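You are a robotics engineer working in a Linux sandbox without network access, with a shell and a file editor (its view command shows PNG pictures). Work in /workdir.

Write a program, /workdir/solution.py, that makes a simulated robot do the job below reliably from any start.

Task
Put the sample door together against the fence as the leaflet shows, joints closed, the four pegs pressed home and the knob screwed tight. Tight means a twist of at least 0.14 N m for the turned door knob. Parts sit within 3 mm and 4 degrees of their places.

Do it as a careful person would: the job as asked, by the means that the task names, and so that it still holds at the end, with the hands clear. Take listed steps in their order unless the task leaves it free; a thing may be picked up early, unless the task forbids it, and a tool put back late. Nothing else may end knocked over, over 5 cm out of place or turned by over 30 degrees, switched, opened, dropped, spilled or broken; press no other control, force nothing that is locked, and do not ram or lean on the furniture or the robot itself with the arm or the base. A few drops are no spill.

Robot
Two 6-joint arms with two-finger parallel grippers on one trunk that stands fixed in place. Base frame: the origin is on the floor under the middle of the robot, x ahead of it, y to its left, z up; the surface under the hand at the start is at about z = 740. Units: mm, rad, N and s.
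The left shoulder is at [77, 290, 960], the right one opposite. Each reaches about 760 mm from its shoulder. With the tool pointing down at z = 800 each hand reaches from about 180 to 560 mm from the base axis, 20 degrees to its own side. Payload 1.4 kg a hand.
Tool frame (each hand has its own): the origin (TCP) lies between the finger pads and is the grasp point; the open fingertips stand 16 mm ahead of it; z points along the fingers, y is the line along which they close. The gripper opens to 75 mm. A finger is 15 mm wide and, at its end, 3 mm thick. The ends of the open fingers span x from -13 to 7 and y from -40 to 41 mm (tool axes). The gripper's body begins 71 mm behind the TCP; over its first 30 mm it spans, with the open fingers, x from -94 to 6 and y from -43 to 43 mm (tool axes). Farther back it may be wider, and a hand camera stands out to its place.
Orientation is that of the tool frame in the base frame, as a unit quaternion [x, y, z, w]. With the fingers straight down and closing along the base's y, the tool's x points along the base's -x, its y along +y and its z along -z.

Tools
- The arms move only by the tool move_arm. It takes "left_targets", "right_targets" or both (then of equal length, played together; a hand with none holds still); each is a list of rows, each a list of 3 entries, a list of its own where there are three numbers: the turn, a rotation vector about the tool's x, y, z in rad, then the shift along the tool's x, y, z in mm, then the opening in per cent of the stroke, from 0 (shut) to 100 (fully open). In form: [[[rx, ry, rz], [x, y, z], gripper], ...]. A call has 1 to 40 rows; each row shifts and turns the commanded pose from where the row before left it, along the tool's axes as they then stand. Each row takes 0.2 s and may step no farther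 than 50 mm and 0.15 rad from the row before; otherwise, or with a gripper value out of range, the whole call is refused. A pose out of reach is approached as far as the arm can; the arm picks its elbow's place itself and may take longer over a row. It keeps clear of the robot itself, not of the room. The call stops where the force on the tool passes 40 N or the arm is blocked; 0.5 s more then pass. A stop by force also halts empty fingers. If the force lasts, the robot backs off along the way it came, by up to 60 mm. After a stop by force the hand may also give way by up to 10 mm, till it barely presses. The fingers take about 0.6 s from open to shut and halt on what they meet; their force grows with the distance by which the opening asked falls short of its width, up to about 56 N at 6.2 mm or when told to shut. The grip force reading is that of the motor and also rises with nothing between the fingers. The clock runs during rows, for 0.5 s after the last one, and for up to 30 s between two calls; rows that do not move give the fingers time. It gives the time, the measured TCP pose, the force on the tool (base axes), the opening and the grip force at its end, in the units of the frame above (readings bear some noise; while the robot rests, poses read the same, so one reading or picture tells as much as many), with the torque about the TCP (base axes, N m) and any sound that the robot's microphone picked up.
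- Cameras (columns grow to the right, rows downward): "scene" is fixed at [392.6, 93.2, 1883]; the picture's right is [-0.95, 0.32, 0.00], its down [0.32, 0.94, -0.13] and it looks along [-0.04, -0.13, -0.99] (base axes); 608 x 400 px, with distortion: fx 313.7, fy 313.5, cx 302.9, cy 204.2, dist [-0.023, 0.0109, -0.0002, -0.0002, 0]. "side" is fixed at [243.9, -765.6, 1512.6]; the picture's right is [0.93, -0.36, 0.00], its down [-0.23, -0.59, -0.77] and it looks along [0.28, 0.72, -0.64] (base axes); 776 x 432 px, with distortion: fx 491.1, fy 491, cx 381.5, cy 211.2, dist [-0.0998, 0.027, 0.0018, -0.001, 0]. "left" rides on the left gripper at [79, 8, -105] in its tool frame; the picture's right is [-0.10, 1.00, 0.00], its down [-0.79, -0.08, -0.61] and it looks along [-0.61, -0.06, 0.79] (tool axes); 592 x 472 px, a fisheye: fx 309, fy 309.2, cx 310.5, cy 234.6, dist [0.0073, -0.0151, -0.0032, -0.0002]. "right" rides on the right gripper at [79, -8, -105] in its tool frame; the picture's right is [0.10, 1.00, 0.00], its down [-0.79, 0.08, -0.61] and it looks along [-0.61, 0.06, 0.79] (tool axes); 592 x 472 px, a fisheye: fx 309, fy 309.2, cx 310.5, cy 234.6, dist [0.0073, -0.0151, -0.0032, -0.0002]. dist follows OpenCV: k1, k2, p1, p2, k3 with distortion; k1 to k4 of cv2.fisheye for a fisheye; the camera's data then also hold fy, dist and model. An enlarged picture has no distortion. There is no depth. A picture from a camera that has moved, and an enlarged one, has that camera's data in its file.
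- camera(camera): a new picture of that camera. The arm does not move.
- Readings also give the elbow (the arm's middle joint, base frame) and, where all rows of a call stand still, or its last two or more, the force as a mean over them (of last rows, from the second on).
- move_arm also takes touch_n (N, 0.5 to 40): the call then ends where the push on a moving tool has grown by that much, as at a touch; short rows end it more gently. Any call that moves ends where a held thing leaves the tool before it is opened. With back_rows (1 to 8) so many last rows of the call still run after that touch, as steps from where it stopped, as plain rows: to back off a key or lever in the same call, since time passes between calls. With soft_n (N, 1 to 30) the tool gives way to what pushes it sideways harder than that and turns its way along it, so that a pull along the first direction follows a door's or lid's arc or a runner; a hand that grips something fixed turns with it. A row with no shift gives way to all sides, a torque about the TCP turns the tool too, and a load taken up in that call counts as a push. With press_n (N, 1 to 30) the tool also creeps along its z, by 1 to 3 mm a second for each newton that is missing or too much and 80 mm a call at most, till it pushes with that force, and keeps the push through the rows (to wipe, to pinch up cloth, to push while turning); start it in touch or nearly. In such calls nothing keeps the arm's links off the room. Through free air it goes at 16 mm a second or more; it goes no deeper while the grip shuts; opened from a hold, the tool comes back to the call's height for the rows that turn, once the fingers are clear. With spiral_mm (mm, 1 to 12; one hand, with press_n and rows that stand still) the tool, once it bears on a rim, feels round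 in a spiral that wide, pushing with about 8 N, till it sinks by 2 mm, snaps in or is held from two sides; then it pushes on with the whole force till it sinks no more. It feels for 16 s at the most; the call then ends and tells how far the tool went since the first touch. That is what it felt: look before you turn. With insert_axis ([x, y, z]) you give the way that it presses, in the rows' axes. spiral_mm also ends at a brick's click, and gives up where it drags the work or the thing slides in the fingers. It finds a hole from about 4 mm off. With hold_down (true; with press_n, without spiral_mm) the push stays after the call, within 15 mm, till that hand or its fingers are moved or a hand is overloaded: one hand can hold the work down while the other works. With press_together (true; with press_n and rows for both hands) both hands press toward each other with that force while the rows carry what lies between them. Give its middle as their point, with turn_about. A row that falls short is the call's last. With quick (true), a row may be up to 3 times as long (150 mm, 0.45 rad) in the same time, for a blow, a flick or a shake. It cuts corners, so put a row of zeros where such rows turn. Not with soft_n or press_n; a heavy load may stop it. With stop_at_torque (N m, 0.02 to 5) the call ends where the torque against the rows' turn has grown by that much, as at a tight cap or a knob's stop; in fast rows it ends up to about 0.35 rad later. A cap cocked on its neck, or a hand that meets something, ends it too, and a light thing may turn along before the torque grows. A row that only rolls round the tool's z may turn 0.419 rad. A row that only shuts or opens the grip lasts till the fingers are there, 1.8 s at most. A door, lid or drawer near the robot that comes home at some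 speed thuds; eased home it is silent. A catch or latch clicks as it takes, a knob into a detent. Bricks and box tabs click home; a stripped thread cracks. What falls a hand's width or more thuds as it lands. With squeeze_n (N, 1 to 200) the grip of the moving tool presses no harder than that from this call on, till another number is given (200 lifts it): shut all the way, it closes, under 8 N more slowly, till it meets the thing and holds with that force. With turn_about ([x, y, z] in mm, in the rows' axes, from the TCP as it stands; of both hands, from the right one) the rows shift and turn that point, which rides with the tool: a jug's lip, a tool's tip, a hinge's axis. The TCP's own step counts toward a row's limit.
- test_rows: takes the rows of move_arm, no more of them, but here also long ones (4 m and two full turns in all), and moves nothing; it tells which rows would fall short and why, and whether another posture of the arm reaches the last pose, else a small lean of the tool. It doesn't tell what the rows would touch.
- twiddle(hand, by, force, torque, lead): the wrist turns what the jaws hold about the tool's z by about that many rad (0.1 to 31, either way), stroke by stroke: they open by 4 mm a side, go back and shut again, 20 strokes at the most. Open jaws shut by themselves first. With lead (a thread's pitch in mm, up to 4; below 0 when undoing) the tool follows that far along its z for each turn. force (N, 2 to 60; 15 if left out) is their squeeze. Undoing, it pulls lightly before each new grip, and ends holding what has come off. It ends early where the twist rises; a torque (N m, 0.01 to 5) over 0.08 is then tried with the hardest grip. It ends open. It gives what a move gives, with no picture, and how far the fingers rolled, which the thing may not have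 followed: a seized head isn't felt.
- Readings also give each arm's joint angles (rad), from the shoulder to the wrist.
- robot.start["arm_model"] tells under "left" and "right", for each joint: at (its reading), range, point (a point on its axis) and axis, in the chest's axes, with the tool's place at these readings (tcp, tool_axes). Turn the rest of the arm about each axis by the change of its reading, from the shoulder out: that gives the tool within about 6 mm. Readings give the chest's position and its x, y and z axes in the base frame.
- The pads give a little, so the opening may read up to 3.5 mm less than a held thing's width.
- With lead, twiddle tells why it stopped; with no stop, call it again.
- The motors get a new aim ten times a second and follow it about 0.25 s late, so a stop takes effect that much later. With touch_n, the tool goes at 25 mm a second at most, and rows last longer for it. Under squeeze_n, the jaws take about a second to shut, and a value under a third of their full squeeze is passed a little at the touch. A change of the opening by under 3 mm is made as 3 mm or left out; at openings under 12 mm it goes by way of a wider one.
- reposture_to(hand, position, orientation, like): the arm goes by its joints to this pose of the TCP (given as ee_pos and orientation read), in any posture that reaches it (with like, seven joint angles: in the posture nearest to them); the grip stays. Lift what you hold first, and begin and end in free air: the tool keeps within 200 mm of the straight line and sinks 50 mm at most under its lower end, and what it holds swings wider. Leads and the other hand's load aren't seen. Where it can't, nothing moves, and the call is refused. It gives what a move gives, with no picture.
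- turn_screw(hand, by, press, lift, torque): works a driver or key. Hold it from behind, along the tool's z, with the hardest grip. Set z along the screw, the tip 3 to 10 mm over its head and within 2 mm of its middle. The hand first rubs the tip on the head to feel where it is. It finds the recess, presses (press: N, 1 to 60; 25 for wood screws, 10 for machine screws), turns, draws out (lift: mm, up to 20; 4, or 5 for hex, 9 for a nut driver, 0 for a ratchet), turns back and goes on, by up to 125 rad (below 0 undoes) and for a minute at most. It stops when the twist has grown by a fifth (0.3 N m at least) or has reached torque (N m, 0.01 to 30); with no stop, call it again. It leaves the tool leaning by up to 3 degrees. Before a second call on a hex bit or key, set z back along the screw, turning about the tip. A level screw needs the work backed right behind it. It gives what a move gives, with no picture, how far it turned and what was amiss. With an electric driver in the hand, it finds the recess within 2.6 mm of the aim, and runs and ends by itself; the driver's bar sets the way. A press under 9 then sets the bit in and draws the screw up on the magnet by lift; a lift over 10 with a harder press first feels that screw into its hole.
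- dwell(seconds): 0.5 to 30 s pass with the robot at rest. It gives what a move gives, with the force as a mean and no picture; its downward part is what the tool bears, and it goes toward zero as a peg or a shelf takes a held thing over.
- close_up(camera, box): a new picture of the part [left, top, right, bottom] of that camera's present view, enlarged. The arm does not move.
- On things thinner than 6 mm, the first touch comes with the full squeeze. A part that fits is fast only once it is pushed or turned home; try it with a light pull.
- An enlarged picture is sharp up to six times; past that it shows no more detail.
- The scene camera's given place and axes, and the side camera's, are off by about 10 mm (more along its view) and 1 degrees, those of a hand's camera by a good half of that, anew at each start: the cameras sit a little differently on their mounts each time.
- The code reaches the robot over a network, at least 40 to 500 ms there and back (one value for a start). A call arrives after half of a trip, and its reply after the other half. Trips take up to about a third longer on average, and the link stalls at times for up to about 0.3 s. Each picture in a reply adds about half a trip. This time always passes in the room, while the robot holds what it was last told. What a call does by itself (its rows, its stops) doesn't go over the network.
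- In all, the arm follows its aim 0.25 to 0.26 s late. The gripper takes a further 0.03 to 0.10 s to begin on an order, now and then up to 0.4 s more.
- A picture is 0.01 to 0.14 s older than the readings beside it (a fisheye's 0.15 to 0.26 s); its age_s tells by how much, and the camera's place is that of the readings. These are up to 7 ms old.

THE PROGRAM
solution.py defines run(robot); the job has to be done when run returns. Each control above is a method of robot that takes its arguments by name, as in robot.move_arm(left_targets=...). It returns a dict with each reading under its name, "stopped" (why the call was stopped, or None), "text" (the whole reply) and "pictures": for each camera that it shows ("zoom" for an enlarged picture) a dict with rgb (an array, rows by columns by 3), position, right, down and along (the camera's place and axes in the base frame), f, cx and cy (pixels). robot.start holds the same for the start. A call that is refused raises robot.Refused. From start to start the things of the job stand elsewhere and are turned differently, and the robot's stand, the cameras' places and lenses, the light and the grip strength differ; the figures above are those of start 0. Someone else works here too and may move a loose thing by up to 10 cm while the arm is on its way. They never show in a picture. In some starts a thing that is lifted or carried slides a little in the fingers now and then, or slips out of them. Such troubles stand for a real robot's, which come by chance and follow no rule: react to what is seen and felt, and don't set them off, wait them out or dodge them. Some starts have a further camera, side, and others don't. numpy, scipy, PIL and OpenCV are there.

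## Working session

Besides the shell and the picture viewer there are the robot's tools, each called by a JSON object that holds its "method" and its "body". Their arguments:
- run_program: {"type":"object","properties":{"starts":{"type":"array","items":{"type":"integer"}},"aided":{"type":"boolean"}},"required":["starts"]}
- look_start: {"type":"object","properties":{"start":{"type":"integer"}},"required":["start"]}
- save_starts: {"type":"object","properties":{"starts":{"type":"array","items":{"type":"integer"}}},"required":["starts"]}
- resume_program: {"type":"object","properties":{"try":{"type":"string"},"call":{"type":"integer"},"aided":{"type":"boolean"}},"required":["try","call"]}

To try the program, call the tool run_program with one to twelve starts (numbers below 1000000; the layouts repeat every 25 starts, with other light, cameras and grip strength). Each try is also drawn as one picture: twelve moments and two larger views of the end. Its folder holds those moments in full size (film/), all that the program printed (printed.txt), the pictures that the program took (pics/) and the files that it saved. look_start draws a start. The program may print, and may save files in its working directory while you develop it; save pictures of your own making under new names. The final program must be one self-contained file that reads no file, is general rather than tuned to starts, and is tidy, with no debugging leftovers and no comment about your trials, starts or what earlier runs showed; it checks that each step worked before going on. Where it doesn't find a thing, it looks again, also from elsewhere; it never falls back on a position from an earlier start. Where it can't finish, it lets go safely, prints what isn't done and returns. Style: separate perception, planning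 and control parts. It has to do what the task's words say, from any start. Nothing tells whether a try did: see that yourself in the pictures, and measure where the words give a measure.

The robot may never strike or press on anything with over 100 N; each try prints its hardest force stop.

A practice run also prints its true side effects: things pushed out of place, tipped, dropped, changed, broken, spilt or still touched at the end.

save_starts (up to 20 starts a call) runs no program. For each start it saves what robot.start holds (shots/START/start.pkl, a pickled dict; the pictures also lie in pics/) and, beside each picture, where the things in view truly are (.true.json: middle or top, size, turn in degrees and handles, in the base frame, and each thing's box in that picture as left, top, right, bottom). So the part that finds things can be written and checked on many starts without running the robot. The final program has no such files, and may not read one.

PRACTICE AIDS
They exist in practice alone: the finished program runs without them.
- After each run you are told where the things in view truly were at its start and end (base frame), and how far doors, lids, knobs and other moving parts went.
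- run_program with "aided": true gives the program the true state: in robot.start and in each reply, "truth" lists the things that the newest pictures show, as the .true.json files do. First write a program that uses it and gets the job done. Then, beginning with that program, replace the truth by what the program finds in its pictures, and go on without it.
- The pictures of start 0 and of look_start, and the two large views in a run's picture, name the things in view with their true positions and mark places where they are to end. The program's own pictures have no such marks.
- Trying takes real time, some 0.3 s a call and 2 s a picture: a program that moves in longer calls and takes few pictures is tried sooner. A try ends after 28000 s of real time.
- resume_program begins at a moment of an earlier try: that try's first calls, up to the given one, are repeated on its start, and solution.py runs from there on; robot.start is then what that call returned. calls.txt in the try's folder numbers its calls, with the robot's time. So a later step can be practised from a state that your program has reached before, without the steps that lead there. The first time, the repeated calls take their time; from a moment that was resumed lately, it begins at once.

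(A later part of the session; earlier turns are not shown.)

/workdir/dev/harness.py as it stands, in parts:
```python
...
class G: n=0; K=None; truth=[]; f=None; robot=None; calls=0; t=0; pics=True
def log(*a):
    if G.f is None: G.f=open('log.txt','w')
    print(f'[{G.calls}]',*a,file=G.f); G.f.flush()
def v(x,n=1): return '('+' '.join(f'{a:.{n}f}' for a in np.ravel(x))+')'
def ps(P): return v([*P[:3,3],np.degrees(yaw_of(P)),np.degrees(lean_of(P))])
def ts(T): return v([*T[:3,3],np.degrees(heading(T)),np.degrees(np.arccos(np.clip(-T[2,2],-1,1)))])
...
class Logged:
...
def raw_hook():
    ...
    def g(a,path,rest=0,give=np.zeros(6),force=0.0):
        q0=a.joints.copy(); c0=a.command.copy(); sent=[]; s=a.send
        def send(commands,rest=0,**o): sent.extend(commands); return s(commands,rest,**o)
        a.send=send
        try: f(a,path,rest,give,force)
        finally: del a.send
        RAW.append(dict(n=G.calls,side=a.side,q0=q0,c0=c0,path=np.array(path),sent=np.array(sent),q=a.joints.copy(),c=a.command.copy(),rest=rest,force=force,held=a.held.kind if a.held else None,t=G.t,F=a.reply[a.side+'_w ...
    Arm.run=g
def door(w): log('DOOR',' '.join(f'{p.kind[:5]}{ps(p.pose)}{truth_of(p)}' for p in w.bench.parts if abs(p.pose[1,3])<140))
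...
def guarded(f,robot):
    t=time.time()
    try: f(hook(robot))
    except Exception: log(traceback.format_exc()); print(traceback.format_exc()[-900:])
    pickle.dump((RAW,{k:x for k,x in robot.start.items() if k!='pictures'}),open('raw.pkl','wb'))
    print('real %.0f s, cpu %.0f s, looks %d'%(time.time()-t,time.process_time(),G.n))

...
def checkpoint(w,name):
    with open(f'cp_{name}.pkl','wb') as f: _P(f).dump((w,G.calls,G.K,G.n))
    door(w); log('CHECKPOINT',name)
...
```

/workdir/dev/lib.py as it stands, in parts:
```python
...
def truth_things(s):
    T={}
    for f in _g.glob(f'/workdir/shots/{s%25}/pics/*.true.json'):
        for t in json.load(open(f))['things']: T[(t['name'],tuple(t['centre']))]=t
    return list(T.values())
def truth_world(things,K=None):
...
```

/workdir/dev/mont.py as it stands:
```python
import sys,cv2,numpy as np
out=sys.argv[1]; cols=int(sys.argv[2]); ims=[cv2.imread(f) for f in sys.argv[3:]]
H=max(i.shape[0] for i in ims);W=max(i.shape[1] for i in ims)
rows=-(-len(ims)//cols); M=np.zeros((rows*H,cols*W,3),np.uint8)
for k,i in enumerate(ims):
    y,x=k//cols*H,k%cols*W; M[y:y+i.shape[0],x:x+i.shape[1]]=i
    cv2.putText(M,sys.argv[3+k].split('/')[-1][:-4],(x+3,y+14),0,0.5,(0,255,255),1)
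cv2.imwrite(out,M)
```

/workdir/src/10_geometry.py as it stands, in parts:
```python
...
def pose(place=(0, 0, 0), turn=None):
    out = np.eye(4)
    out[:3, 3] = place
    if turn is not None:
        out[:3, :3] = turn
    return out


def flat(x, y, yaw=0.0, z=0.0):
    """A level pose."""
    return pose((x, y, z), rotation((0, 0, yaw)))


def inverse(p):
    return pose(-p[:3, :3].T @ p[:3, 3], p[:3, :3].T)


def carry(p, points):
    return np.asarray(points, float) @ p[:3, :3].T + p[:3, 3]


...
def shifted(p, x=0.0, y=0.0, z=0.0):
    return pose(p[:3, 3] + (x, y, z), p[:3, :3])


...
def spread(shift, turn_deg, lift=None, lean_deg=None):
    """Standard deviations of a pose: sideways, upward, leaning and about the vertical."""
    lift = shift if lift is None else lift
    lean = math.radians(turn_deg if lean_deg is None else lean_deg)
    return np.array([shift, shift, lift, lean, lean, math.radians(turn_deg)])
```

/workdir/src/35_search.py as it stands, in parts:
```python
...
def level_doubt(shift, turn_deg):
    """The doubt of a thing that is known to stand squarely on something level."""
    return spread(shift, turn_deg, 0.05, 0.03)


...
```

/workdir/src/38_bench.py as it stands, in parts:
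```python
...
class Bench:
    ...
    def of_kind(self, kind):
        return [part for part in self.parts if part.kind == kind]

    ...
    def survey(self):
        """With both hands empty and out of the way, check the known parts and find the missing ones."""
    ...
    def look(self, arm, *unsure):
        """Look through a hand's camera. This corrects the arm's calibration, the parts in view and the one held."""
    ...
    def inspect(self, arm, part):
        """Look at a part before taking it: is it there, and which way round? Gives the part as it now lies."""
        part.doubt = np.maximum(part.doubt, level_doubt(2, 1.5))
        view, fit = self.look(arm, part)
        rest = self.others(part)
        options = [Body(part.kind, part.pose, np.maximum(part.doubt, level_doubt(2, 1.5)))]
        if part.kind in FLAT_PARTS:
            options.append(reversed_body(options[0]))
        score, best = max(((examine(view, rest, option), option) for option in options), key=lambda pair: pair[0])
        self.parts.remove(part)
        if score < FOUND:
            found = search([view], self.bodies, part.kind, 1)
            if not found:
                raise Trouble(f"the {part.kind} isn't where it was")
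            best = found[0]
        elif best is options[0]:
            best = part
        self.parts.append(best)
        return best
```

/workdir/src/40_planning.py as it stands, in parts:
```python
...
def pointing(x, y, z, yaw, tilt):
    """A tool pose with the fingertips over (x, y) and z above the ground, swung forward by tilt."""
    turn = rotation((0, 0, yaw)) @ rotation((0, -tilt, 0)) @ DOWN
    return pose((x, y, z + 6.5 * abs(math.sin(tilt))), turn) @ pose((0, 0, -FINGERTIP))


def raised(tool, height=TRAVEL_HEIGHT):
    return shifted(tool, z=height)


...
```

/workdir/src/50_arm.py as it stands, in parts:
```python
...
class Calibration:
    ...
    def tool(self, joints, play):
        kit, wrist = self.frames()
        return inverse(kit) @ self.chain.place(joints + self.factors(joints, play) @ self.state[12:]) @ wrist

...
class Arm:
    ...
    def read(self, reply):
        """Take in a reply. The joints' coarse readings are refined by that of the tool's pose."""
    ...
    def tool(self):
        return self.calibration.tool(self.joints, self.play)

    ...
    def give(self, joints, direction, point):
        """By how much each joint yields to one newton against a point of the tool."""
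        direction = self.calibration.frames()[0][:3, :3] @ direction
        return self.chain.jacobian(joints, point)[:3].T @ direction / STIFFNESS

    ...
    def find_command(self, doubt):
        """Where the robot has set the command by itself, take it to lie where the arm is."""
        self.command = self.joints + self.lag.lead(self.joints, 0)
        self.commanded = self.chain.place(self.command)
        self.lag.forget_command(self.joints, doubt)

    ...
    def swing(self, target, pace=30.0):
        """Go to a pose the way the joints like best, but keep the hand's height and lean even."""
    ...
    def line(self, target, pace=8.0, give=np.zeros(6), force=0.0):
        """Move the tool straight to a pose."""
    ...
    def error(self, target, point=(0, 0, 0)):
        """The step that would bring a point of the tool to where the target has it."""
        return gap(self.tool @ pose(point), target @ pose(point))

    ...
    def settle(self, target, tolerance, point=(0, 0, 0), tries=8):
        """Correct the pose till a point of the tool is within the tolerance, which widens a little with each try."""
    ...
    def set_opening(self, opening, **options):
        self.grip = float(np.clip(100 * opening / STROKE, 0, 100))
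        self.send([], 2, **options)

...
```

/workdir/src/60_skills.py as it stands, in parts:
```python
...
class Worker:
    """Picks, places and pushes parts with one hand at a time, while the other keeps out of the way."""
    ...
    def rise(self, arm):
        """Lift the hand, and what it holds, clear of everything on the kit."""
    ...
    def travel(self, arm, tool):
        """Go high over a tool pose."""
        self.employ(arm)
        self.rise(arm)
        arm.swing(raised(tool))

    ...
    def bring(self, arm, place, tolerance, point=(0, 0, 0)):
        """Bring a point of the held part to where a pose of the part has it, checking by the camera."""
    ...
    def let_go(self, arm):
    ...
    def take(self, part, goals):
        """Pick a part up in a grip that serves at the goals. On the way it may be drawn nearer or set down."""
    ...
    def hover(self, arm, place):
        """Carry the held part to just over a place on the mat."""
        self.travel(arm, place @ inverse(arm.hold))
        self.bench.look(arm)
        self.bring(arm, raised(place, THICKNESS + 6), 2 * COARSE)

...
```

```bash
cd /workdir; sed -n 22,62p runs/021_start9/log.txt | cut -c1-200; echo; grep -n "feed\|DOOR" runs/021_start14/log.txt | cut -c1-330
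```

```text
[27] look #8 r (-12.9 -110.0 20.1 -0.0 9.5) sh 0.72/459 d(0.2 -1.3 0.0 -0.0 0.0 -0.2) n1 | rail (-11.9 -109.7 0.2 -0.1 0.3) 0.84/152 T(0.9 -0.3 -0.2 0.0 0.0)
[28] line (-6.0 -109.4 20.4 0.1 9.6) err (0.7 -1.6 0.2 -0.1 -0.1 -0.1) F(-5.3 -2.3 0.8) f=0.0
[29] line (0.0 -109.4 20.4 0.1 9.6) err (1.6 -2.1 -0.0 0.2 -0.2 -0.5) F(-6.1 -1.2 0.0) f=0.0
[30] line (1.0 -113.4 20.4 0.1 9.6) err (2.1 -5.4 -1.2 -0.5 -0.2 -0.6) F(3.5 2.2 -1.0) f=0.0
[31] line (8.0 -112.4 20.4 0.1 9.6) err (8.8 -3.1 -2.4 0.1 -1.7 -0.9) F(-7.5 -0.8 0.5) f=0.0
[31] feed False
[32] line (-13.0 -109.4 20.6 0.1 9.6) err (-2.3 3.2 -0.1 -0.0 0.1 0.3) F(4.9 1.2 -1.9) f=0.0
[33] look #9 r (-10.8 -112.5 20.5 -0.2 9.7) sh 0.70/471 d(-0.1 0.1 -0.2 0.1 0.1 -0.0) n1 | rail (-9.7 -112.1 0.6 -0.3 0.2) 0.84/152 T(1.8 -0.9 0.4 0.0 0.0)
[34] settle 1x left (-1.4 1.5 0.5 -0.2 0.1 0.3)
[35] look #10 r (-11.2 -110.5 20.3 -0.2 9.8) sh 0.71/459 d(0.4 -0.1 0.4 0.0 -0.1 -0.0) n1 | rail (-10.1 -110.1 0.4 -0.4 0.4) 0.84/152 T(1.1 0.1 -0.4 0.0 0.0)
[36] line (-6.0 -109.4 20.4 0.1 9.5) err (-0.8 0.1 -0.2 -0.1 0.1 0.4) F(-5.1 -0.8 -0.4) f=0.0
[37] line (-0.0 -109.4 20.4 0.1 9.5) err (1.3 -1.4 -0.3 -0.2 -0.1 0.3) F(-6.6 -1.1 0.4) f=0.0
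[38] line (1.0 -113.4 20.4 0.1 9.5) err (1.8 -3.5 0.0 0.1 -0.1 -0.5) F(-7.0 -1.6 1.0) f=0.0
[39] line (8.0 -112.4 20.4 0.1 9.5) err (8.4 -2.1 -2.9 0.2 -1.8 -0.8) F(-6.2 -0.6 2.3) f=0.0
[39] feed False
[40] line (-13.0 -109.4 20.6 0.1 9.5) err (-2.2 3.3 -0.2 -0.1 0.3 0.5) F(5.2 2.3 -1.3) f=0.0
[41] look #11 r (-11.6 -112.4 20.1 -0.3 9.7) sh 0.70/466 d(-0.7 0.3 -0.7 0.0 0.1 0.1) n1 | rail (-10.5 -111.9 0.2 -0.4 0.2) 0.84/152 T(1.5 -0.0 -0.2 0.0 0.0)
[43] settle 2x left (-1.1 1.5 0.1 0.2 0.3 0.1)
[44] look #12 r (-11.7 -110.5 20.2 -0.0 9.9) sh 0.70/463 d(0.3 0.1 0.3 0.1 -0.1 -0.0) n1 | rail (-10.5 -110.2 0.3 -0.2 0.4) 0.83/152 T(0.6 -0.8 -0.3 0.0 0.0)
[45] line (-6.0 -109.4 20.4 0.2 9.5) err (-0.3 -0.4 0.4 0.1 0.2 0.1) F(-5.3 -0.9 0.4) f=0.0
[46] line (-0.0 -109.4 20.4 0.2 9.5) err (1.4 -1.7 0.3 0.1 0.1 -0.0) F(-6.5 -1.3 0.6) f=0.0
[47] line (1.0 -113.4 20.4 0.2 9.5) err (2.2 -4.9 0.0 -0.2 -0.2 -0.5) F(-7.4 -1.8 0.3) f=0.0
[48] line (8.0 -112.4 20.4 0.2 9.5) err (8.6 -2.5 -1.8 0.4 -1.3 -1.1) F(-8.3 -0.8 2.7) f=0.0
[48] feed False
[50] line (6.1 -113.7 66.8 0.6 8.6) err (-4.9 -1.3 -2.3 -0.5 1.3 -0.0) F(-1.2 -0.1 -1.9) f=0.0
[51] look #13 r (11.4 -111.7 68.5 0.7 10.1) sh 0.78/1395 d(0.5 0.7 -0.5 0.0 -0.1 0.1) n1 | rail (-0.1 -108.8 0.0 1.3 0.0) 0.98/140 T(0.1 -0.2 -0.0 1.0 0.0)
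[52] swing r (36.8 -279.9 70.3 0.0 20.0) err (-1.6 1.9 -1.5 0.2 0.2 0.4)
[53] look #14 r (38.2 -282.3 72.4 -0.4 20.2) sh 0.81/1072 d(-0.2 -0.4 0.7 -0.1 -0.0 -0.1) n1 | rail (39.6 -279.9 -0.0 -0.0 0.0) 0.92/160 T(0.4 -0.1 0.0 0.0 0.0)
[55] line (36.7 -279.8 42.3 -0.0 20.0) err (-0.7 1.6 0.4 0.2 0.3 0.3) F(0.6 -0.6 1.4) f=0.0
[56] look #15 r (37.1 -282.1 42.0 -0.3 20.3) sh 0.79/982 d(-0.3 -0.6 0.1 -0.0 0.0 -0.0) n1 | rail (39.7 -279.8 0.0 -0.1 0.0) 0.85/197 T(0.3 -0.2 -0.0 0.0 0.0)
[57] line (36.7 -279.8 20.3 -0.1 20.0) err (0.4 2.1 0.2 0.2 0.2 0.2) F(0.0 -1.7 4.6) f=0.0
[59] settle 2x left (-0.2 1.3 -0.5 -0.2 0.3 0.1)
[61] pick rail opening 37.4 force 60.1
[62] line (37.0 -280.5 70.9 -0.1 20.3) err (1.6 0.5 1.3 0.1 -0.3 -0.1) F(-1.1 -0.4 -2.5) f=0.0
[63] swing r (-80.0 37.3 70.8 90.0 20.3) err (-0.7 3.1 2.8 0.2 -0.2 0.8)
[64] look #16 r (-80.3 35.7 67.8 89.4 20.2) sh 0.69/1003 d(-1.1 1.5 -0.1 0.0 -0.1 0.2) n1 | rail (-80.7 38.7 47.5 89.3 0.3) 0.86/183 T(0.7 1.3 -0.5 89.0 0.0)
[65] line (-79.6 37.1 44.3 90.1 20.0) err (1.6 1.6 2.4 0.3 -0.2 0.3) F(0.6 0.6 0.7) f=0.0
[66] look #17 r (-81.4 35.3 41.8 89.8 19.7) sh 0.84/510 d(-0.2 -0.2 -0.1 0.0 0.0 0.0) n1 | rail (-81.8 38.2 21.5 89.7 0.3) 0.85/183 T(0.8 1.8 -0.5 90.0 1.0)
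[67] line (-79.5 37.0 22.3 90.1 20.0) err (0.4 0.2 0.8 0.3 -0.0 -0.2) F(0.1 -0.1 -0.1) f=0.0
[68] look #18 r (-80.0 36.8 21.5 90.3 19.7) sh 0.86/296 d(-0.1 -0.0 -0.0 0.0 0.0 0.0) n1 | rail (-80.5 39.7 1.1 90.2 0.3) 0.88/183 T(1.5 1.2 -0.1 90.0 1.0)
[69] line (-79.5 37.0 19.9 90.1 19.9) err (-0.2 -0.3 -0.9 0.0 0.0 -0.1) F(-0.7 -0.7 1.8) f=0.0

28:[33] feed False
42:[51] feed True
89:[103] feed True
92:[106] DOOR groov(112.4 0.0 -0.0 0.0 0.0)T(-0.4 -1.0 0.0 0.0 0.0) rail(20.6 -111.8 0.0 -0.0 0.0)T(0.4 -0.2 -0.0 0.0 0.0) rail(20.4 111.5 -0.0 179.9 0.0)T(0.6 -0.5 0.0 -180.0 0.0)
132:[150] DOOR groov(112.5 0.0 0.0 0.0 0.0)T(0.5 -1.0 -0.0 0.0 0.0) rail(20.4 -111.8 -0.0 0.0 0.0)T(0.6 -0.2 0.0 0.0 0.0) rail(20.3 111.5 -0.0 179.9 0.0)T(0.7 -0.5 0.0 -180.0 0.0) board(74.9 0.4 0.0 0.1 0.0)T(0.6 -1.4 -0.0 0.0 0.0)
169:[189] DOOR groov(112.7 0.0 0.0 0.0 0.0)T(0.3 -1.0 -0.0 0.0 0.0) rail(20.3 -112.1 -0.0 0.1 0.0)T(0.7 0.1 0.0 0.0 0.0) rail(20.2 111.9 0.0 179.8 0.0)T(0.8 0.1 -0.0 179.0 0.0) board(74.8 0.2 0.0 0.1 0.0)T(0.7 -1.3 -0.0 0.0 0.0) board(38.9 0.9 -0.0 0.0 0.0)T(0.6 0.1 0.0 0.0 0.0)
206:[228] DOOR groov(112.8 -0.0 0.0 0.0 0.0)T(0.2 -1.0 -0.0 0.0 0.0) rail(20.3 -112.2 -0.0 0.2 0.0)T(0.7 0.2 0.0 0.0 0.0) rail(20.1 112.4 0.0 179.6 0.0)T(0.9 -0.4 -0.0 179.0 0.0) board(74.6 0.1 0.0 0.1 0.0)T(0.9 -1.1 -0.0 0.0 0.0) board(38.9 1.1 -0.0 0.0 0.0)T(0.6 -0.1 0.0 0.0 0.0) board(2.9 1.6 0.0 -0.0 0.0)T(0.6 -0.6 -0.0 0.0 
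273:[307] DOOR groov(112.9 -0.0 0.0 -0.0 0.0)T(0.1 -1.0 -0.0 0.0 0.0) rail(20.2 -112.3 -0.0 0.2 0.0)T(0.8 0.3 0.0 0.0 0.0) rail(20.0 112.5 0.0 179.5 0.0)T(1.0 -0.5 -0.0 179.0 0.0) board(74.6 0.1 0.0 0.0 0.0)T(0.9 -1.1 -0.0 0.0 0.0) board(39.1 1.3 -0.0 0.0 0.0)T(0.4 -0.3 0.0 0.0 0.0) board(2.7 1.5 -0.0 0.0 0.0)T(0.8 -0.5 0.0 0.0 
```

```bash
cd /workdir; cat > dev/lagdata.py <<'EOF'
import sys; sys.path.insert(0,'/workdir/dev')
from lib import *
def load(run):
    R,st=pickle.load(open(f'/workdir/runs/{run}/raw.pkl','rb')); return R,st
if __name__=='__main__':
    R,st=load(sys.argv[1]); a,b=int(sys.argv[2]),int(sys.argv[3])
    f=lambda x:' '.join(f'{np.degrees(k):5.2f}' for k in x)
    for r in R:
        if a<=r['n']<=b:
            print(r['n'],r['side'][0],len(r['sent']),'want',f(r['path'][-1]-r['q0']),'| got',f(r['q']-r['q0']),'| lag',f(r['sent'][-1]-r['q']),'| c',f(r['c']-r['sent'][-1])[:11])
EOF
python3 dev/lagdata.py 021_start9 22 48; grep -n "swing r\|swing l" runs/021_start9/log.txt | sed -n 12,22p | cut -c1-100
```

```text
22 r 8 want 11.85 -9.97 18.09 -7.95  2.06 11.77 | got 12.02 -10.01 18.01 -7.90  2.28 11.80 | lag  0.47 -2.55  0.92 -1.03  0.60  0.92 | c  0.00 -0.01
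24 r 6 want -0.20  1.86  2.62 -4.46 -0.34  0.05 | got -0.21  2.03  2.72 -4.57 -0.17  0.12 | lag -0.10  1.35  0.75 -0.89 -0.80  0.87 | c -0.00 -0.01
26 r 5 want  0.08  2.12  1.40 -3.60 -0.33  0.16 | got  0.30  2.27  1.19 -3.45 -0.22  0.18 | lag  0.32  1.32  1.04 -1.12 -0.78  0.93 | c  0.02  0.01
28 r 4 want -0.27  1.56 -3.08  1.37 -0.27 -0.36 | got -0.30  1.62 -3.18  1.45 -0.40 -0.52 | lag -0.13  1.41 -0.94  0.71 -0.61 -0.70 | c -0.00 -0.01
29 r 4 want -0.40  1.47 -2.91  1.37  0.08 -0.27 | got -0.17  1.49 -2.95  1.58  0.21 -0.40 | lag -0.38  1.46 -0.98  0.55  0.56 -0.67 | c  0.00 -0.01
30 r 4 want -0.82 -0.11  0.23 -0.33 -0.15 -0.34 | got -0.33 -0.27  0.14 -0.09 -0.74 -0.35 | lag -0.65 -2.55  0.99 -1.28 -0.13 -0.74 | c  0.01 -0.02
31 r 5 want -0.65  2.08 -3.80  1.65  0.53 -0.13 | got -0.12  1.91 -3.81  3.57  0.02 -0.39 | lag -0.86  1.65 -0.96 -1.22  1.20 -0.48 | c  0.01 -0.01
32 r 4 want  0.58 -4.90  9.94 -6.65  0.66  1.36 | got  0.40 -4.94  9.76 -6.71  0.74  1.37 | lag  0.57 -2.56  1.07 -1.09  0.58  1.09 | c -0.00  0.00
34 r 1 want  0.44  0.00  0.00  0.00  0.00  0.19 | got  0.30 -0.01  0.18 -0.21 -0.10  0.29 | lag  0.60 -0.56 -0.21 -0.19  0.10  1.00 | c  0.00  0.01
36 r 3 want -0.02  1.71 -3.34  1.93  0.09 -0.39 | got -0.30  1.83 -3.37  1.82  0.10 -0.12 | lag  0.01  1.34 -0.96  0.44  0.63 -0.92 | c -0.00 -0.00
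37 r 3 want -0.16  1.56 -3.00  1.57 -0.01 -0.54 | got -0.09  1.37 -2.68  1.51 -0.22 -0.18 | lag -0.34  1.65 -1.32  0.41 -0.43 -1.02 | c -0.00  0.01
38 r 3 want -0.60  0.10 -0.12 -0.06  0.06 -0.90 | got -0.18  0.09 -0.09  0.04  0.21 -0.98 | lag -0.71  1.50 -1.08 -1.21  0.53 -0.68 | c -0.00  0.00
39 r 5 want -0.64  2.02 -3.95  1.80 -0.09 -0.15 | got -0.21  1.91 -4.31  4.05 -0.73 -0.50 | lag -0.73  1.62 -0.71 -1.89  0.04 -0.39 | c  0.01  0.01
40 r 4 want  0.70 -5.05 10.35 -6.99  0.62  1.45 | got  0.58 -5.32 10.57 -7.39  0.80  1.65 | lag  0.55 -2.30  0.60 -0.86  0.51  0.90 | c -0.00 -0.02
42 r 1 want  0.40  0.00  0.00  0.00  0.00  0.00 | got  0.12  0.07 -0.00 -0.04  0.01  0.00 | lag  0.77 -0.57 -0.18 -0.47  0.07  0.18 | c  0.00 -0.00
43 r 1 want  0.39  0.00  0.00  0.00  0.30  0.10 | got  0.23  0.01 -0.07  0.04  0.37  0.01 | lag  0.67 -0.51 -0.11 -0.55  0.58  1.13 | c -0.00 -0.00
45 r 3 want -0.18  1.79 -3.49  1.99 -0.32 -0.30 | got -0.32  1.85 -3.31  1.69 -0.27 -0.18 | lag -0.10  1.46 -1.32  0.40 -0.57 -0.78 | c -0.01  0.01
46 r 3 want -0.31  1.61 -3.20  1.75 -0.21 -0.42 | got -0.10  1.40 -2.71  1.46 -0.12 -0.29 | lag -0.39  1.75 -1.68  0.46 -0.61 -0.83 | c -0.01 -0.01
47 r 4 want -0.75  0.12 -0.29  0.17 -0.20 -0.72 | got -0.23  0.13 -0.30  0.27 -0.44 -0.63 | lag -0.71  1.56 -1.25  0.12 -0.29 -0.82 | c -0.00 -0.00
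48 r 5 want -0.72  2.00 -3.91  1.79  0.16 -0.24 | got -0.09  1.44 -3.18  2.98  0.16 -0.69 | lag -0.84  2.16 -2.01 -0.98  0.66 -0.30 | c  0.00 -0.00
68:[76] swing l (-91.2 133.0 117.0 -68.8 11.5) err (0.0 -1.3 2.4 0.1 -0.2 -0.1)
70:[78] swing l (-24.7 250.0 107.2 -0.0 17.2) err (-0.3 -0.6 0.4 -0.1 0.1 0.2)
72:[80] swing l (-80.3 43.6 70.3 -89.7 20.0) err (-1.4 -1.3 0.4 -0.2 0.2 -0.3)
79:[89] swing l (-14.8 111.0 70.9 -0.0 20.0) err (3.3 2.0 1.9 -0.0 -0.5 0.5)
118:[128] swing l (-112.7 307.1 69.9 -89.3 10.0) err (-2.3 -1.0 -0.0 0.1 0.3 -0.4)
125:[137] swing l (-100.5 1.3 69.5 -90.0 10.1) err (-0.2 -0.6 1.3 0.2 0.1 0.1)
139:[163] swing l (-336.9 534.3 229.0 59.0 2.3) err (-1.4 -0.6 -2.8 -0.0 0.2 0.4)
140:[164] swing r (-141.7 -1.9 71.4 0.1 40.0) err (0.0 2.1 -0.3 0.2 -0.5 0.2)
163:[187] swing r (-331.6 -478.1 232.2 -57.2 5.5) err (-2.4 3.7 0.3 0.7 0.2 0.3)
164:[188] swing l (-37.9 307.2 69.9 -89.9 10.0) err (0.1 -3.4 0.1 -0.1 -0.1 -0.8)
171:[197] swing l (-100.5 1.6 69.1 -90.0 10.1) err (0.4 0.3 0.1 0.2 -0.2 0.3)
```

```bash
cd /workdir; python3 - <<'EOF'
import sys; sys.path.insert(0,'dev')
from lib import *
for s in range(25):
    T=truth_things(s); K,B=truth_world(T); k=[b for b in B if b.kind=='knob']; p=[b for b in B if b.kind=='peg']
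    print(s,K[:2,3],'knob',k[0].pose[:3,3].round() if k else None,len(p),end=' | ')
EOF
grep -n "TROUBLE" -B8 runs/021_start9/log.txt | tail -12 | cut -c1-260;  grep -n "TROUBLE" -B8 runs/021_start3/log.txt | tail -12 | cut -c1-200; grep -n "TROUBLE" -B6 runs/021_start14/log.txt | tail -8 | cut -c1-200
```

```text
0 [460.  20.] knob [ -41. -338.    0.] 4 | 1 [460.  20.] knob [ -13. -330.    0.] 4 | 2 [510. -30.] knob [ -79. -340.    0.] 4 | 3 [510.  20.] knob [ -64. -332.    0.] 4 | 4 [510.  20.] knob [ -29. -374.    0.] 4 | 5 [ 460. -130.] knob [ -31. -314.    0.] 4 | 6 [460. -30.] knob [ -38. -334.    0.] 4 | 7 [510. -80.] knob [ -17. -412.    0.] 4 | 8 [510. -80.] knob [ -38. -383.    0.] 4 | 9 [510. -30.] knob [ -53. -351.    0.] 4 | 10 [510. -30.] knob [ -42. -413.    0.] 4 | 11 [460. -30.] knob [ -47. -356.    0.] 4 | 12 [510.  70.] knob [ -27. -337.    0.] 4 | 13 [460.  20.] knob [ -50. -384.    0.] 4 | 14 [510. -30.] knob [ -50. -375.    0.] 4 | 15 [510.  20.] knob [ -50. -384.    0.] 4 | 16 [460. -30.] knob [ -69. -346.    0.] 4 | 17 [510. -80.] knob [ -35. -340.    0.] 4 | 18 [510.  20.] knob [ -43. -384.    0.] 4 | 19 [510. -30.] knob [ -50. -375.    0.] 4 | 20 [460. -30.] knob [ -46. -391.    0.] 4 | 21 [510. -80.] knob [ -50. -375.    0.] 4 | 22 [510.  20.] knob [ -50. -375.    0.] 4 | 23 [460.  70.] knob [ -34. -410.    0.] 4 | 24 [510. -80.] knob [ -57. -395.    0.] 4 | 292-[329] line (-65.4 0.0 22.0 0.0 32.0) err (0.3 -0.6 -1.0 -0.0 0.0 -0.0) F(-7.1 -1.6 2.0) f=3.7
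293-[330] line (-71.7 0.6 25.0 0.0 32.0) err (-0.4 3.6 2.1 0.1 -0.2 0.4) F(2.5 1.4 -1.2) f=0.0
294-[331] line (-71.3 -3.0 67.0 -0.4 31.8) err (-1.7 -1.2 -0.9 -0.5 0.6 -0.0) F(-1.1 -0.1 -1.1) f=0.0
295-[332] look #76 r (-69.6 -2.0 68.2 -0.4 32.3) sh 0.79/1926 d(0.0 -0.3 0.2 -0.0 0.0 -0.1) n1 | board (-33.9 1.3 0.0 0.1 0.0) 0.78/483 T(1.4 -1.3 -0.0 0.0 0.0)
296-[332] DOOR groov(112.1 0.6 0.0 -0.1 0.0)T(0.9 -0.6 -0.0 0.0 0.0) rail(-0.4 -111.7 0.1 1.8 0.0)T(1.4 -1.3 -0.1 2.0 0.0) rail(-0.8 111.7 0.1 179.1 0.0)T(1.8 0.3 -0.1 -180.0 0.0) board(74.7 1.0 0.0 0.1 0.0)T(0.8 -1.0 -0.0 0.0 0.0) board(38.4 0.7 0.0 0.1 0.0)T
297-[332] CHECKPOINT board-33
298-[333] swing r (-117.0 -296.0 69.9 90.2 10.0) err (-2.0 -0.4 -1.3 -0.0 0.3 0.2)
299-[334] look #77 r (-115.1 -293.8 71.6 90.3 10.1) sh 0.73/687 d(-0.1 1.8 0.5 0.1 -0.2 0.2) n1 | tongued (-120.0 -294.3 -0.0 0.2 0.0) 0.59/287 T(1.5 -0.7 -0.5 0.0 0.0)
300:[334] inspect TROUBLE the tongued stile isn't where it was
125-[147] pick board opening 40.5 force 51.5
126-[148] line (-141.6 309.9 68.4 117.5 0.2) err (-2.9 -0.7 0.6 -0.3 0.4 -0.0) F(-0.1 -0.2 -2.7) f=0.0
127-[150] swing l (-100.5 -25.8 68.4 -90.0 0.1) err (-0.8 3.0 2.5 0.5 -0.0 -0.2)
128-[151] look #39 l (-100.6 -29.7 63.1 -90.0 0.5) sh 0.79/616 d(-1.0 -0.9 -2.8 0.0 0.2 -0.2) n1 | board (-103.0 -4.1 44.2 -0.6 0.5) 0.52/369 T(0.4 -2.0 -1.2 0.0 1.0)
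129-[152] line (-100.5 -25.7 42.7 -89.3 0.0) err (2.6 0.2 2.3 -0.0 -0.3 0.3) F(-0.4 -0.7 0.2) f=0.0
130-[153] look #40 l (-103.8 -26.2 39.7 -89.8 0.4) sh 0.76/451 d(-0.7 -0.3 -0.6 0.1 0.1 -0.1) n1 | board (-106.2 -0.3 21.1 -0.4 0.1) 0.52/369 T(0.7 -1.7 -1.1 0.0 0.0)
131-[154] line (-100.4 -25.8 20.7 -89.3 0.3) err (3.1 -0.7 -4.4 -0.2 -0.1 0.2) F(-1.1 0.9 4.4) f=0.0
132-[155] look #41 l (-102.7 -24.4 25.3 -89.4 0.4) sh 0.69/402 d(0.8 0.8 0.2 0.0 -0.0 0.2) n1 | board (-105.2 1.5 6.6 -0.0 0.0) 0.54/369 T(0.7 -1.5 -0.6 0.0 0.0)
133:[163] settle TROUBLE the left hand is held back by [ 1. -0. -4.] mm
278-[312] look #68 r (-112.1 -295.7 43.0 90.0 10.0) sh 0.56/690 d(-0.4 0.8 -0.5 0.1 -0.0 0.1) n1 | tongued (-119.9 -293.5 0.0 0.1 0.0) 0.51/296 T(1.4 -1.5 -0.5 0.0 0.0)
279-[313] line (-117.3 -295.1 19.9 90.1 10.0) err (-3.4 -0.3 -1.5 -0.1 0.5 -0.1) F(0.4 -1.6 3.9) f=0.0
280-[318] settle 5x left (-2.1 0.5 -1.3 -0.1 0.1 0.1)
281-[320] pick tongued stile opening 42.6 force 55.7
282-[321] line (-117.5 -295.3 71.2 90.1 10.1) err (3.6 -0.2 2.2 -0.1 -1.0 0.0) F(-0.7 -1.4 -3.2) f=0.0
283-[322] move_arm {} STOP: stopped in row 11 (right hand): the held thing left the tool; the commanded pose is now the measured one [('t', 690.9)]
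284:[322] swing TROUBLE the right arm stopped short: stopped in row 11 (right hand): the held thing left the tool; the commanded pose is now the measured one
```

```bash
cd /workdir; python3 dev/mont.py /tmp/m.png 2 runs/021_start9/v077.jpg runs/021_start14/v068.jpg; ls runs/021_start14/film
```

```text
00_0s.png
01_32s.png
02_64s.png
03_87s.png
04_111s.png
05_148s.png
06_216s.png
07_274s.png
08_345s.png
09_435s.png
10_609s.png
11_691s.png
```

View /tmp/m.png

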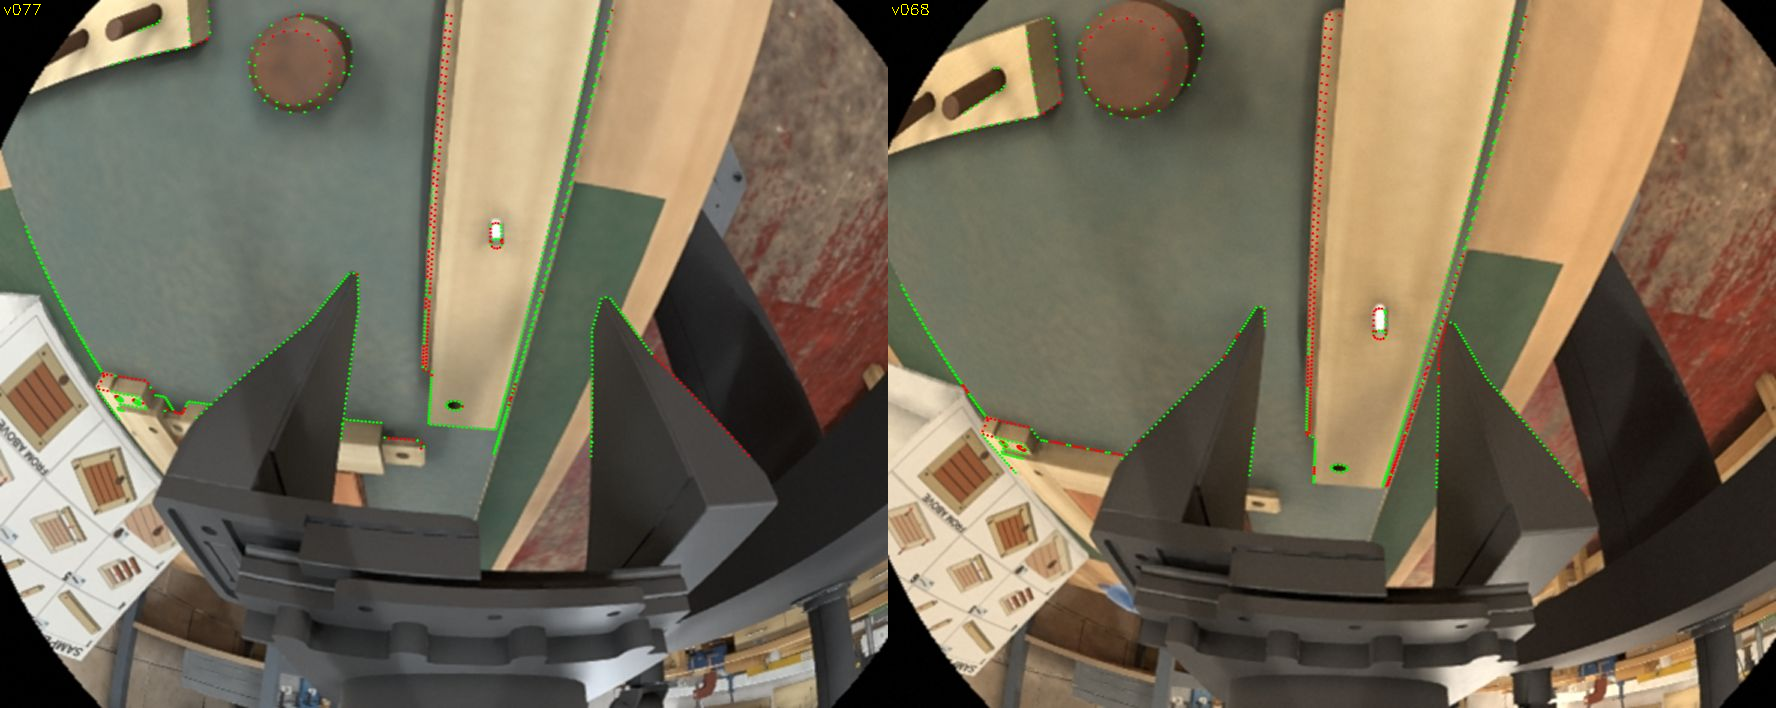

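```bash
cd /workdir; sed -i 's/if score < FOUND:/if score < 0.28:/' src/38_bench.py; cat > solution.py <<'EOF'
import sys; sys.path.insert(0,'/workdir/dev')
from harness import *
X=np.array([1.0,0,0]); Z=np.array([0,0,1.0])
def show(arm,tag): log(tag,ts(arm.tool),'held',ps(arm.tool@arm.hold) if arm.held else '','F',v(arm.reply[arm.side+'_wrist_force']),'M',v(arm.reply[arm.side+'_torque'],2),'w',arm.opening,'t',G.t)
def special(arm,name,**k):
    arm.read(getattr(arm.robot,name)(**k)); log(arm.reply['text'][:900].replace('\n',' ; ')) if 0 else None
    show(arm,name)
def rails(w):
    b=w.bench; place=flat(21,-111); tip=(99,0,9)
    rail=max(b.of_kind('rail'),key=lambda r:r.pose[1,3])
    arm=w.take(rail,[shifted(place,x=-33),place]); w.hover(arm,shifted(place,x=-33))
    for inward in (1.2,2.0):
        w.bring(arm,shifted(place,-33,inward,1.2),FINE,tip); lever=carry(arm.hold,tip)
        arm.line(shifted(place,-24,inward,1.2)@inverse(arm.hold),3)
        w.bring(arm,shifted(place,-23,inward,1.2),FINE*.7,tip); door(w)
        aim=shifted(place,-18,inward,1.2)@inverse(arm.hold)
        for f in (0,3,6,10,15):
            arm.line(aim,3,arm.give(arm.joints,X,lever),f); show(arm,f'force {f} tip {v(carry(arm.tool,lever))}')
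            if arm.error(aim,lever)[0]<1: break
        arm.line(arm.tool); b.look(arm); door(w)
    w.bring(arm,shifted(place,-33,2,1.2),FINE,tip)
    w.bring(arm,shifted(place,-24,2,1.2),FINE*.7,tip); rail=arm.held; w.let_go(arm); door(w)
    arm.set_opening(12)
    T=lambda x: pointing(x-99-10,-109.5,4,0,0.6)
    arm.swing(raised(T(-8))); b.look(arm); arm.line(T(-8),6); arm.settle(T(-8),FINE*1.5)
    for x in (-2,2,6,12,21):
        arm.line(T(x),3); rail.doubt=level_doubt(4,1); b.look(arm,rail); door(w)
    arm.line(T(15)); w.rise(arm); b.look(arm,rail); door(w)
def pegs(w):
    b=w.bench; arm=w.arms[1]; peg=b.of_kind('peg')[0]
    for peg,tilt,off,hole in ((b.of_kind('peg')[0],0.6,(1.5,1.0),(106,-110)),):
        T=pointing(*peg.pose[:2,3]+(-2,0),23,0,tilt)
        w.travel(arm,T); b.look(arm,peg); arm.set_opening(22); arm.line(raised(T,20)); b.look(arm,peg)
        arm.line(T,5); arm.settle(T,FINE); b.look(arm,peg); arm.settle(T,FINE); arm.set_opening(0); arm.send([],2); show(arm,'gripped')
        b.parts.remove(peg); arm.held=peg; arm.hold=inverse(arm.tool)@peg.pose; peg.doubt=spread(1,2)
        arm.line(raised(arm.tool,18),3); b.look(arm); checkpoint(w,'peg_up')
        place=flat(hole[0]+off[0],hole[1]+off[1],0,18)
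        w.travel(arm,place@inverse(arm.hold)); b.look(arm); w.bring(arm,raised(place,8),COARSE); w.bring(arm,raised(place,2),FINE)
        checkpoint(w,'peg_over')
        axis=arm.tool[:3,:3].T@-Z
        special(arm,'move_arm',right_targets=[[[0,0,0],[0,0,0],0]]*2,press_n=15,spiral_mm=4,insert_axis=axis.tolist())
        b.look(arm); door(w); special(arm,'move_arm',right_targets=[[[0,0,0],[0,0,0],0]]*3); checkpoint(w,'peg_in')
        special(arm,'move_arm',right_targets=[[[0,0,0],[0,0,0],0]]*8,press_n=30,insert_axis=axis.tolist())
        b.look(arm); door(w); special(arm,'move_arm',right_targets=[[[0,0,0],[0,0,0],0]]*3)
        arm.find_command(2*FRICTION_LAG); peg.pose=arm.tool@arm.hold; arm.set_opening(22); show(arm,'open'); arm.held=None; b.parts.append(peg)
        w.rise(arm); b.look(arm,peg); door(w)
def knobs(w):
    b=w.bench; arm=w.arms[1]; knob=b.of_kind('knob')[0]; st=b.of_kind('tongued stile')[0]
    T=pointing(*knob.pose[:2,3],12,0,0)
    w.travel(arm,T); b.look(arm,knob); arm.set_opening(47); arm.line(raised(T,22)); b.look(arm,knob); T=pointing(*knob.pose[:2,3],12,0,0)
    arm.line(T,5); arm.settle(T,FINE); b.look(arm,knob); arm.settle(T,FINE); arm.set_opening(0); arm.send([],2); show(arm,'gripped')
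    b.parts.remove(knob); arm.held=knob; arm.hold=inverse(arm.tool)@knob.pose; knob.doubt=spread(1,2,1,2)
    place=flat(*st.pose[:2,3],0,STUD_TOP)
    w.rise(arm); arm.swing(raised(place,20)@inverse(arm.hold)); b.look(arm,st); place=flat(*st.pose[:2,3],0,STUD_TOP)
    w.bring(arm,raised(place,8),COARSE); w.bring(arm,raised(place,2),FINE); checkpoint(w,'knob_over')
    special(arm,'move_arm',right_targets=[[[0,0,0],[0,0,0],0]]*2,press_n=5,spiral_mm=3)
    b.look(arm); checkpoint(w,'knob_on')
    for k in range(3):
        special(arm,'twiddle',hand='right',by=12,force=15,torque=0.2,lead=1.0); 
        arm.held=None; knob.pose=arm.tool@arm.hold; 
        if knob not in b.parts: b.parts.append(knob)
        knob.doubt=spread(2,1); b.look(arm,knob,st)
def main(robot):
    w=Worker(robot); w.survey(); k=w.bench.of_kind('knob')[0].pose[1,3]
    (pegs if k>-340 else rails if k>-362 else knobs)(w)
def run(robot): guarded(main,robot)
EOF
```

```text
(no output)
```

{"method": "run_program", "body": {"starts": [9,14,3], "aided": true}}

```text
start 9: the program ran to its end; ended at 149 s after 118 calls; force stops 0; side effects: none; picture: runs/022_start9/film.png
truly, at the start (base frame, mm): tongued stile middle [394.0, -325.0, 771.0], turned 90.0 degrees; tenoned rail middle [550.0, -235.0, 766.0], turned -90.0 degrees; tenoned rail middle [550.0, -310.0, 766.0], turned -90.0 degrees; tongued board middle [400.0, 275.0, 766.0], turned -90.0 degrees; tongued board middle [474.0, 275.0, 766.0], turned -90.0 degrees; tongued board middle [560.0, 277.0, 766.0], turned 95.0 degrees; tongued board middle [622.0, 275.0, 766.0], turned -90.0 degrees; walnut peg middle [515.0, -405.0, 776.0], turned 0.0 degrees; walnut peg middle [553.0, -405.0, 776.0], turned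 0.0 degrees; walnut peg middle [591.0, -405.0, 776.0], turned 0.0 degrees; walnut peg middle [629.0, -405.0, 776.0], turned 0.0 degrees; turned door knob middle [457.0, -381.0, 771.0], turned 119.0 degrees; sample door kit board middle [510.0, -30.0, 755.0], turned -90.0 degrees
truly, at the end (base frame, mm): tongued stile middle [394.0, -325.0, 771.0], turned 90.0 degrees; tenoned rail middle [528.0, -140.0, 766.0], turned -90.0 degrees; tenoned rail middle [550.0, -310.0, 766.0], turned -90.0 degrees; tongued board middle [400.0, 275.0, 766.0], turned -90.0 degrees; tongued board middle [474.0, 275.0, 766.0], turned -90.0 degrees; tongued board middle [560.0, 277.0, 766.0], turned 95.0 degrees; tongued board middle [622.0, 275.0, 766.0], turned -90.0 degrees; walnut peg middle [515.0, -405.0, 776.0], turned 0.0 degrees; walnut peg middle [553.0, -405.0, 776.0], turned 0.0 degrees; walnut peg middle [591.0, -405.0, 776.0], turned 0.0 degrees; walnut peg middle [629.0, -405.0, 776.0], turned 0.0 degrees; turned door knob middle [457.0, -381.0, 771.0], turned 119.0 degrees; sample door kit board middle [510.0, -30.0, 755.0], turned -90.0 degrees; grooved stile middle [617.0, -29.0, 766.0], turned -89.0 degrees; sample door leaflet middle [808.0, -30.0, 873.0], turned -92.0 degrees
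real 339 s, cpu 25 s, looks 32

start 14: the program ran to its end; ended at 123 s after 42 calls; force stops 0; side effects: door knob on the floor; picture: runs/022_start14/film.png
truly, at the start (base frame, mm): tongued stile middle [394.0, -325.0, 771.0], turned 90.0 degrees; tenoned rail middle [550.0, -235.0, 766.0], turned -90.0 degrees; tenoned rail middle [550.0, -310.0, 766.0], turned -90.0 degrees; tongued board middle [377.0, 203.0, 766.0], turned -111.0 degrees; tongued board middle [474.0, 275.0, 766.0], turned -90.0 degrees; tongued board middle [548.0, 275.0, 766.0], turned -90.0 degrees; tongued board middle [622.0, 275.0, 766.0], turned -90.0 degrees; walnut peg middle [515.0, -405.0, 776.0], turned 0.0 degrees; walnut peg middle [553.0, -405.0, 776.0], turned 0.0 degrees; walnut peg middle [591.0, -405.0, 776.0], turned 0.0 degrees; walnut peg middle [629.0, -405.0, 776.0], turned 0.0 degrees; turned door knob middle [460.0, -405.0, 771.0], turned 0.0 degrees; sample door kit board middle [510.0, -30.0, 755.0], turned -90.0 degrees; grooved stile middle [622.0, -30.0, 766.0], turned -90.0 degrees
truly, at the end (base frame, mm): tongued stile middle [393.0, -325.0, 771.0], turned 90.0 degrees; tenoned rail middle [550.0, -235.0, 766.0], turned -90.0 degrees; tenoned rail middle [550.0, -310.0, 766.0], turned -90.0 degrees; tongued board middle [377.0, 203.0, 766.0], turned -111.0 degrees; tongued board middle [474.0, 275.0, 766.0], turned -90.0 degrees; tongued board middle [548.0, 275.0, 766.0], turned -90.0 degrees; tongued board middle [622.0, 275.0, 766.0], turned -90.0 degrees; walnut peg middle [515.0, -405.0, 776.0], turned 0.0 degrees; walnut peg middle [553.0, -405.0, 776.0], turned 0.0 degrees; walnut peg middle [591.0, -405.0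, 776.0], turned 0.0 degrees; walnut peg middle [629.0, -405.0, 776.0], turned 0.0 degrees; turned door knob middle [-80.0, -413.0, 14.0], turned -177.0 degrees; sample door kit board middle [510.0, -30.0, 755.0], turned -90.0 degrees; grooved stile middle [622.0, -30.0, 766.0], turned -90.0 degrees
real 191 s, cpu 18 s, looks 15

start 3: the program ran to its end; ended at 109 s after 52 calls; force stops 0; side effects: door peg0 is still touched; picture: runs/022_start3/film.png
truly, at the start (base frame, mm): tongued stile middle [375.0, -282.0, 771.0], turned 88.0 degrees; tenoned rail middle [550.0, -185.0, 766.0], turned -90.0 degrees; tenoned rail middle [550.0, -260.0, 766.0], turned -90.0 degrees; tongued board middle [381.0, 306.0, 766.0], turned 117.0 degrees; tongued board middle [479.0, 373.0, 766.0], turned -90.0 degrees; tongued board middle [548.0, 325.0, 766.0], turned -90.0 degrees; tongued board middle [622.0, 325.0, 766.0], turned -90.0 degrees; walnut peg middle [515.0, -355.0, 776.0], turned 0.0 degrees; walnut peg middle [553.0, -355.0, 776.0], turned 0.0 degrees; walnut peg middle [591.0, -355.0, 776.0], turned 0.0 degrees; walnut peg middle [629.0, -355.0, 776.0], turned 0.0 degrees; turned door knob middle [446.0, -312.0, 771.0], turned -101.0 degrees; sample door kit board middle [510.0, 20.0, 755.0], turned -90.0 degrees; grooved stile middle [622.0, 20.0, 766.0], turned -90.0 degrees
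truly, at the end (base frame, mm): tongued stile middle [375.0, -282.0, 771.0], turned 88.0 degrees; tenoned rail middle [550.0, -185.0, 766.0], turned -90.0 degrees; tenoned rail middle [550.0, -260.0, 766.0], turned -90.0 degrees; tongued board middle [381.0, 306.0, 766.0], turned 117.0 degrees; tongued board middle [479.0, 373.0, 766.0], turned -90.0 degrees; tongued board middle [548.0, 325.0, 766.0], turned -90.0 degrees; tongued board middle [622.0, 325.0, 766.0], turned -90.0 degrees; walnut peg middle [641.0, -86.0, 790.0], turned -14.0 degrees; walnut peg middle [553.0, -355.0, 776.0], turned 0.0 degrees; walnut peg middle [591.0, -355.0, 776.0], turned 0.0 degrees; walnut peg middle [629.0, -355.0, 776.0], turned 0.0 degrees; turned door knob middle [446.0, -312.0, 771.0], turned -100.0 degrees; grooved stile middle [622.0, 21.0, 766.0], turned -90.0 degrees; sample door kit board middle [510.0, 20.0, 755.0], turned -90.0 degrees; sample door leaflet middle [814.0, 88.0, 873.0], turned -99.0 degrees
gs if k>-340 else rails if k>-362 else knobs)(w)
    ~~~~~~~~~~~~~~~~~~~~~~~~~~~~~~~~~~~~~~~~~~~~~~~~^^^
  File "solution.py", line 44, in pegs
    b.look(arm); door(w); special(arm,'move_arm',right_targets=[[[0,0,0],[0,0,0],0]]*3)
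    ~~~~~~^^^^^
  File "/workdir/dev/harness.py", line 36, in g
    try: r=f(self,*a,**k)
           ~^^^^^^^^^^^^^
  File "/workdir/src/38_bench.py", line 107, in look
    view = self.hand_view(arm)
  File "/workdir/src/38_bench.py", line 78, in hand_view
    picture = arm.picture()
  File "/workdir/src/50_arm.py", line 372, in picture
    self.send([], 1)
    ~~~~~~~~~^^^^^^^
  File "/workdir/src/50_arm.py", line 285, in send
    raise Trouble(f"the {self.side} arm stopped short: {self.reply['stopped'] or 'out of reach'}")
lib.Trouble: the right arm stopped short: stopped in row 1 (right hand): the arm was blocked; the commanded pose is now the measured one

real 199 s, cpu 17 s, looks 14
```

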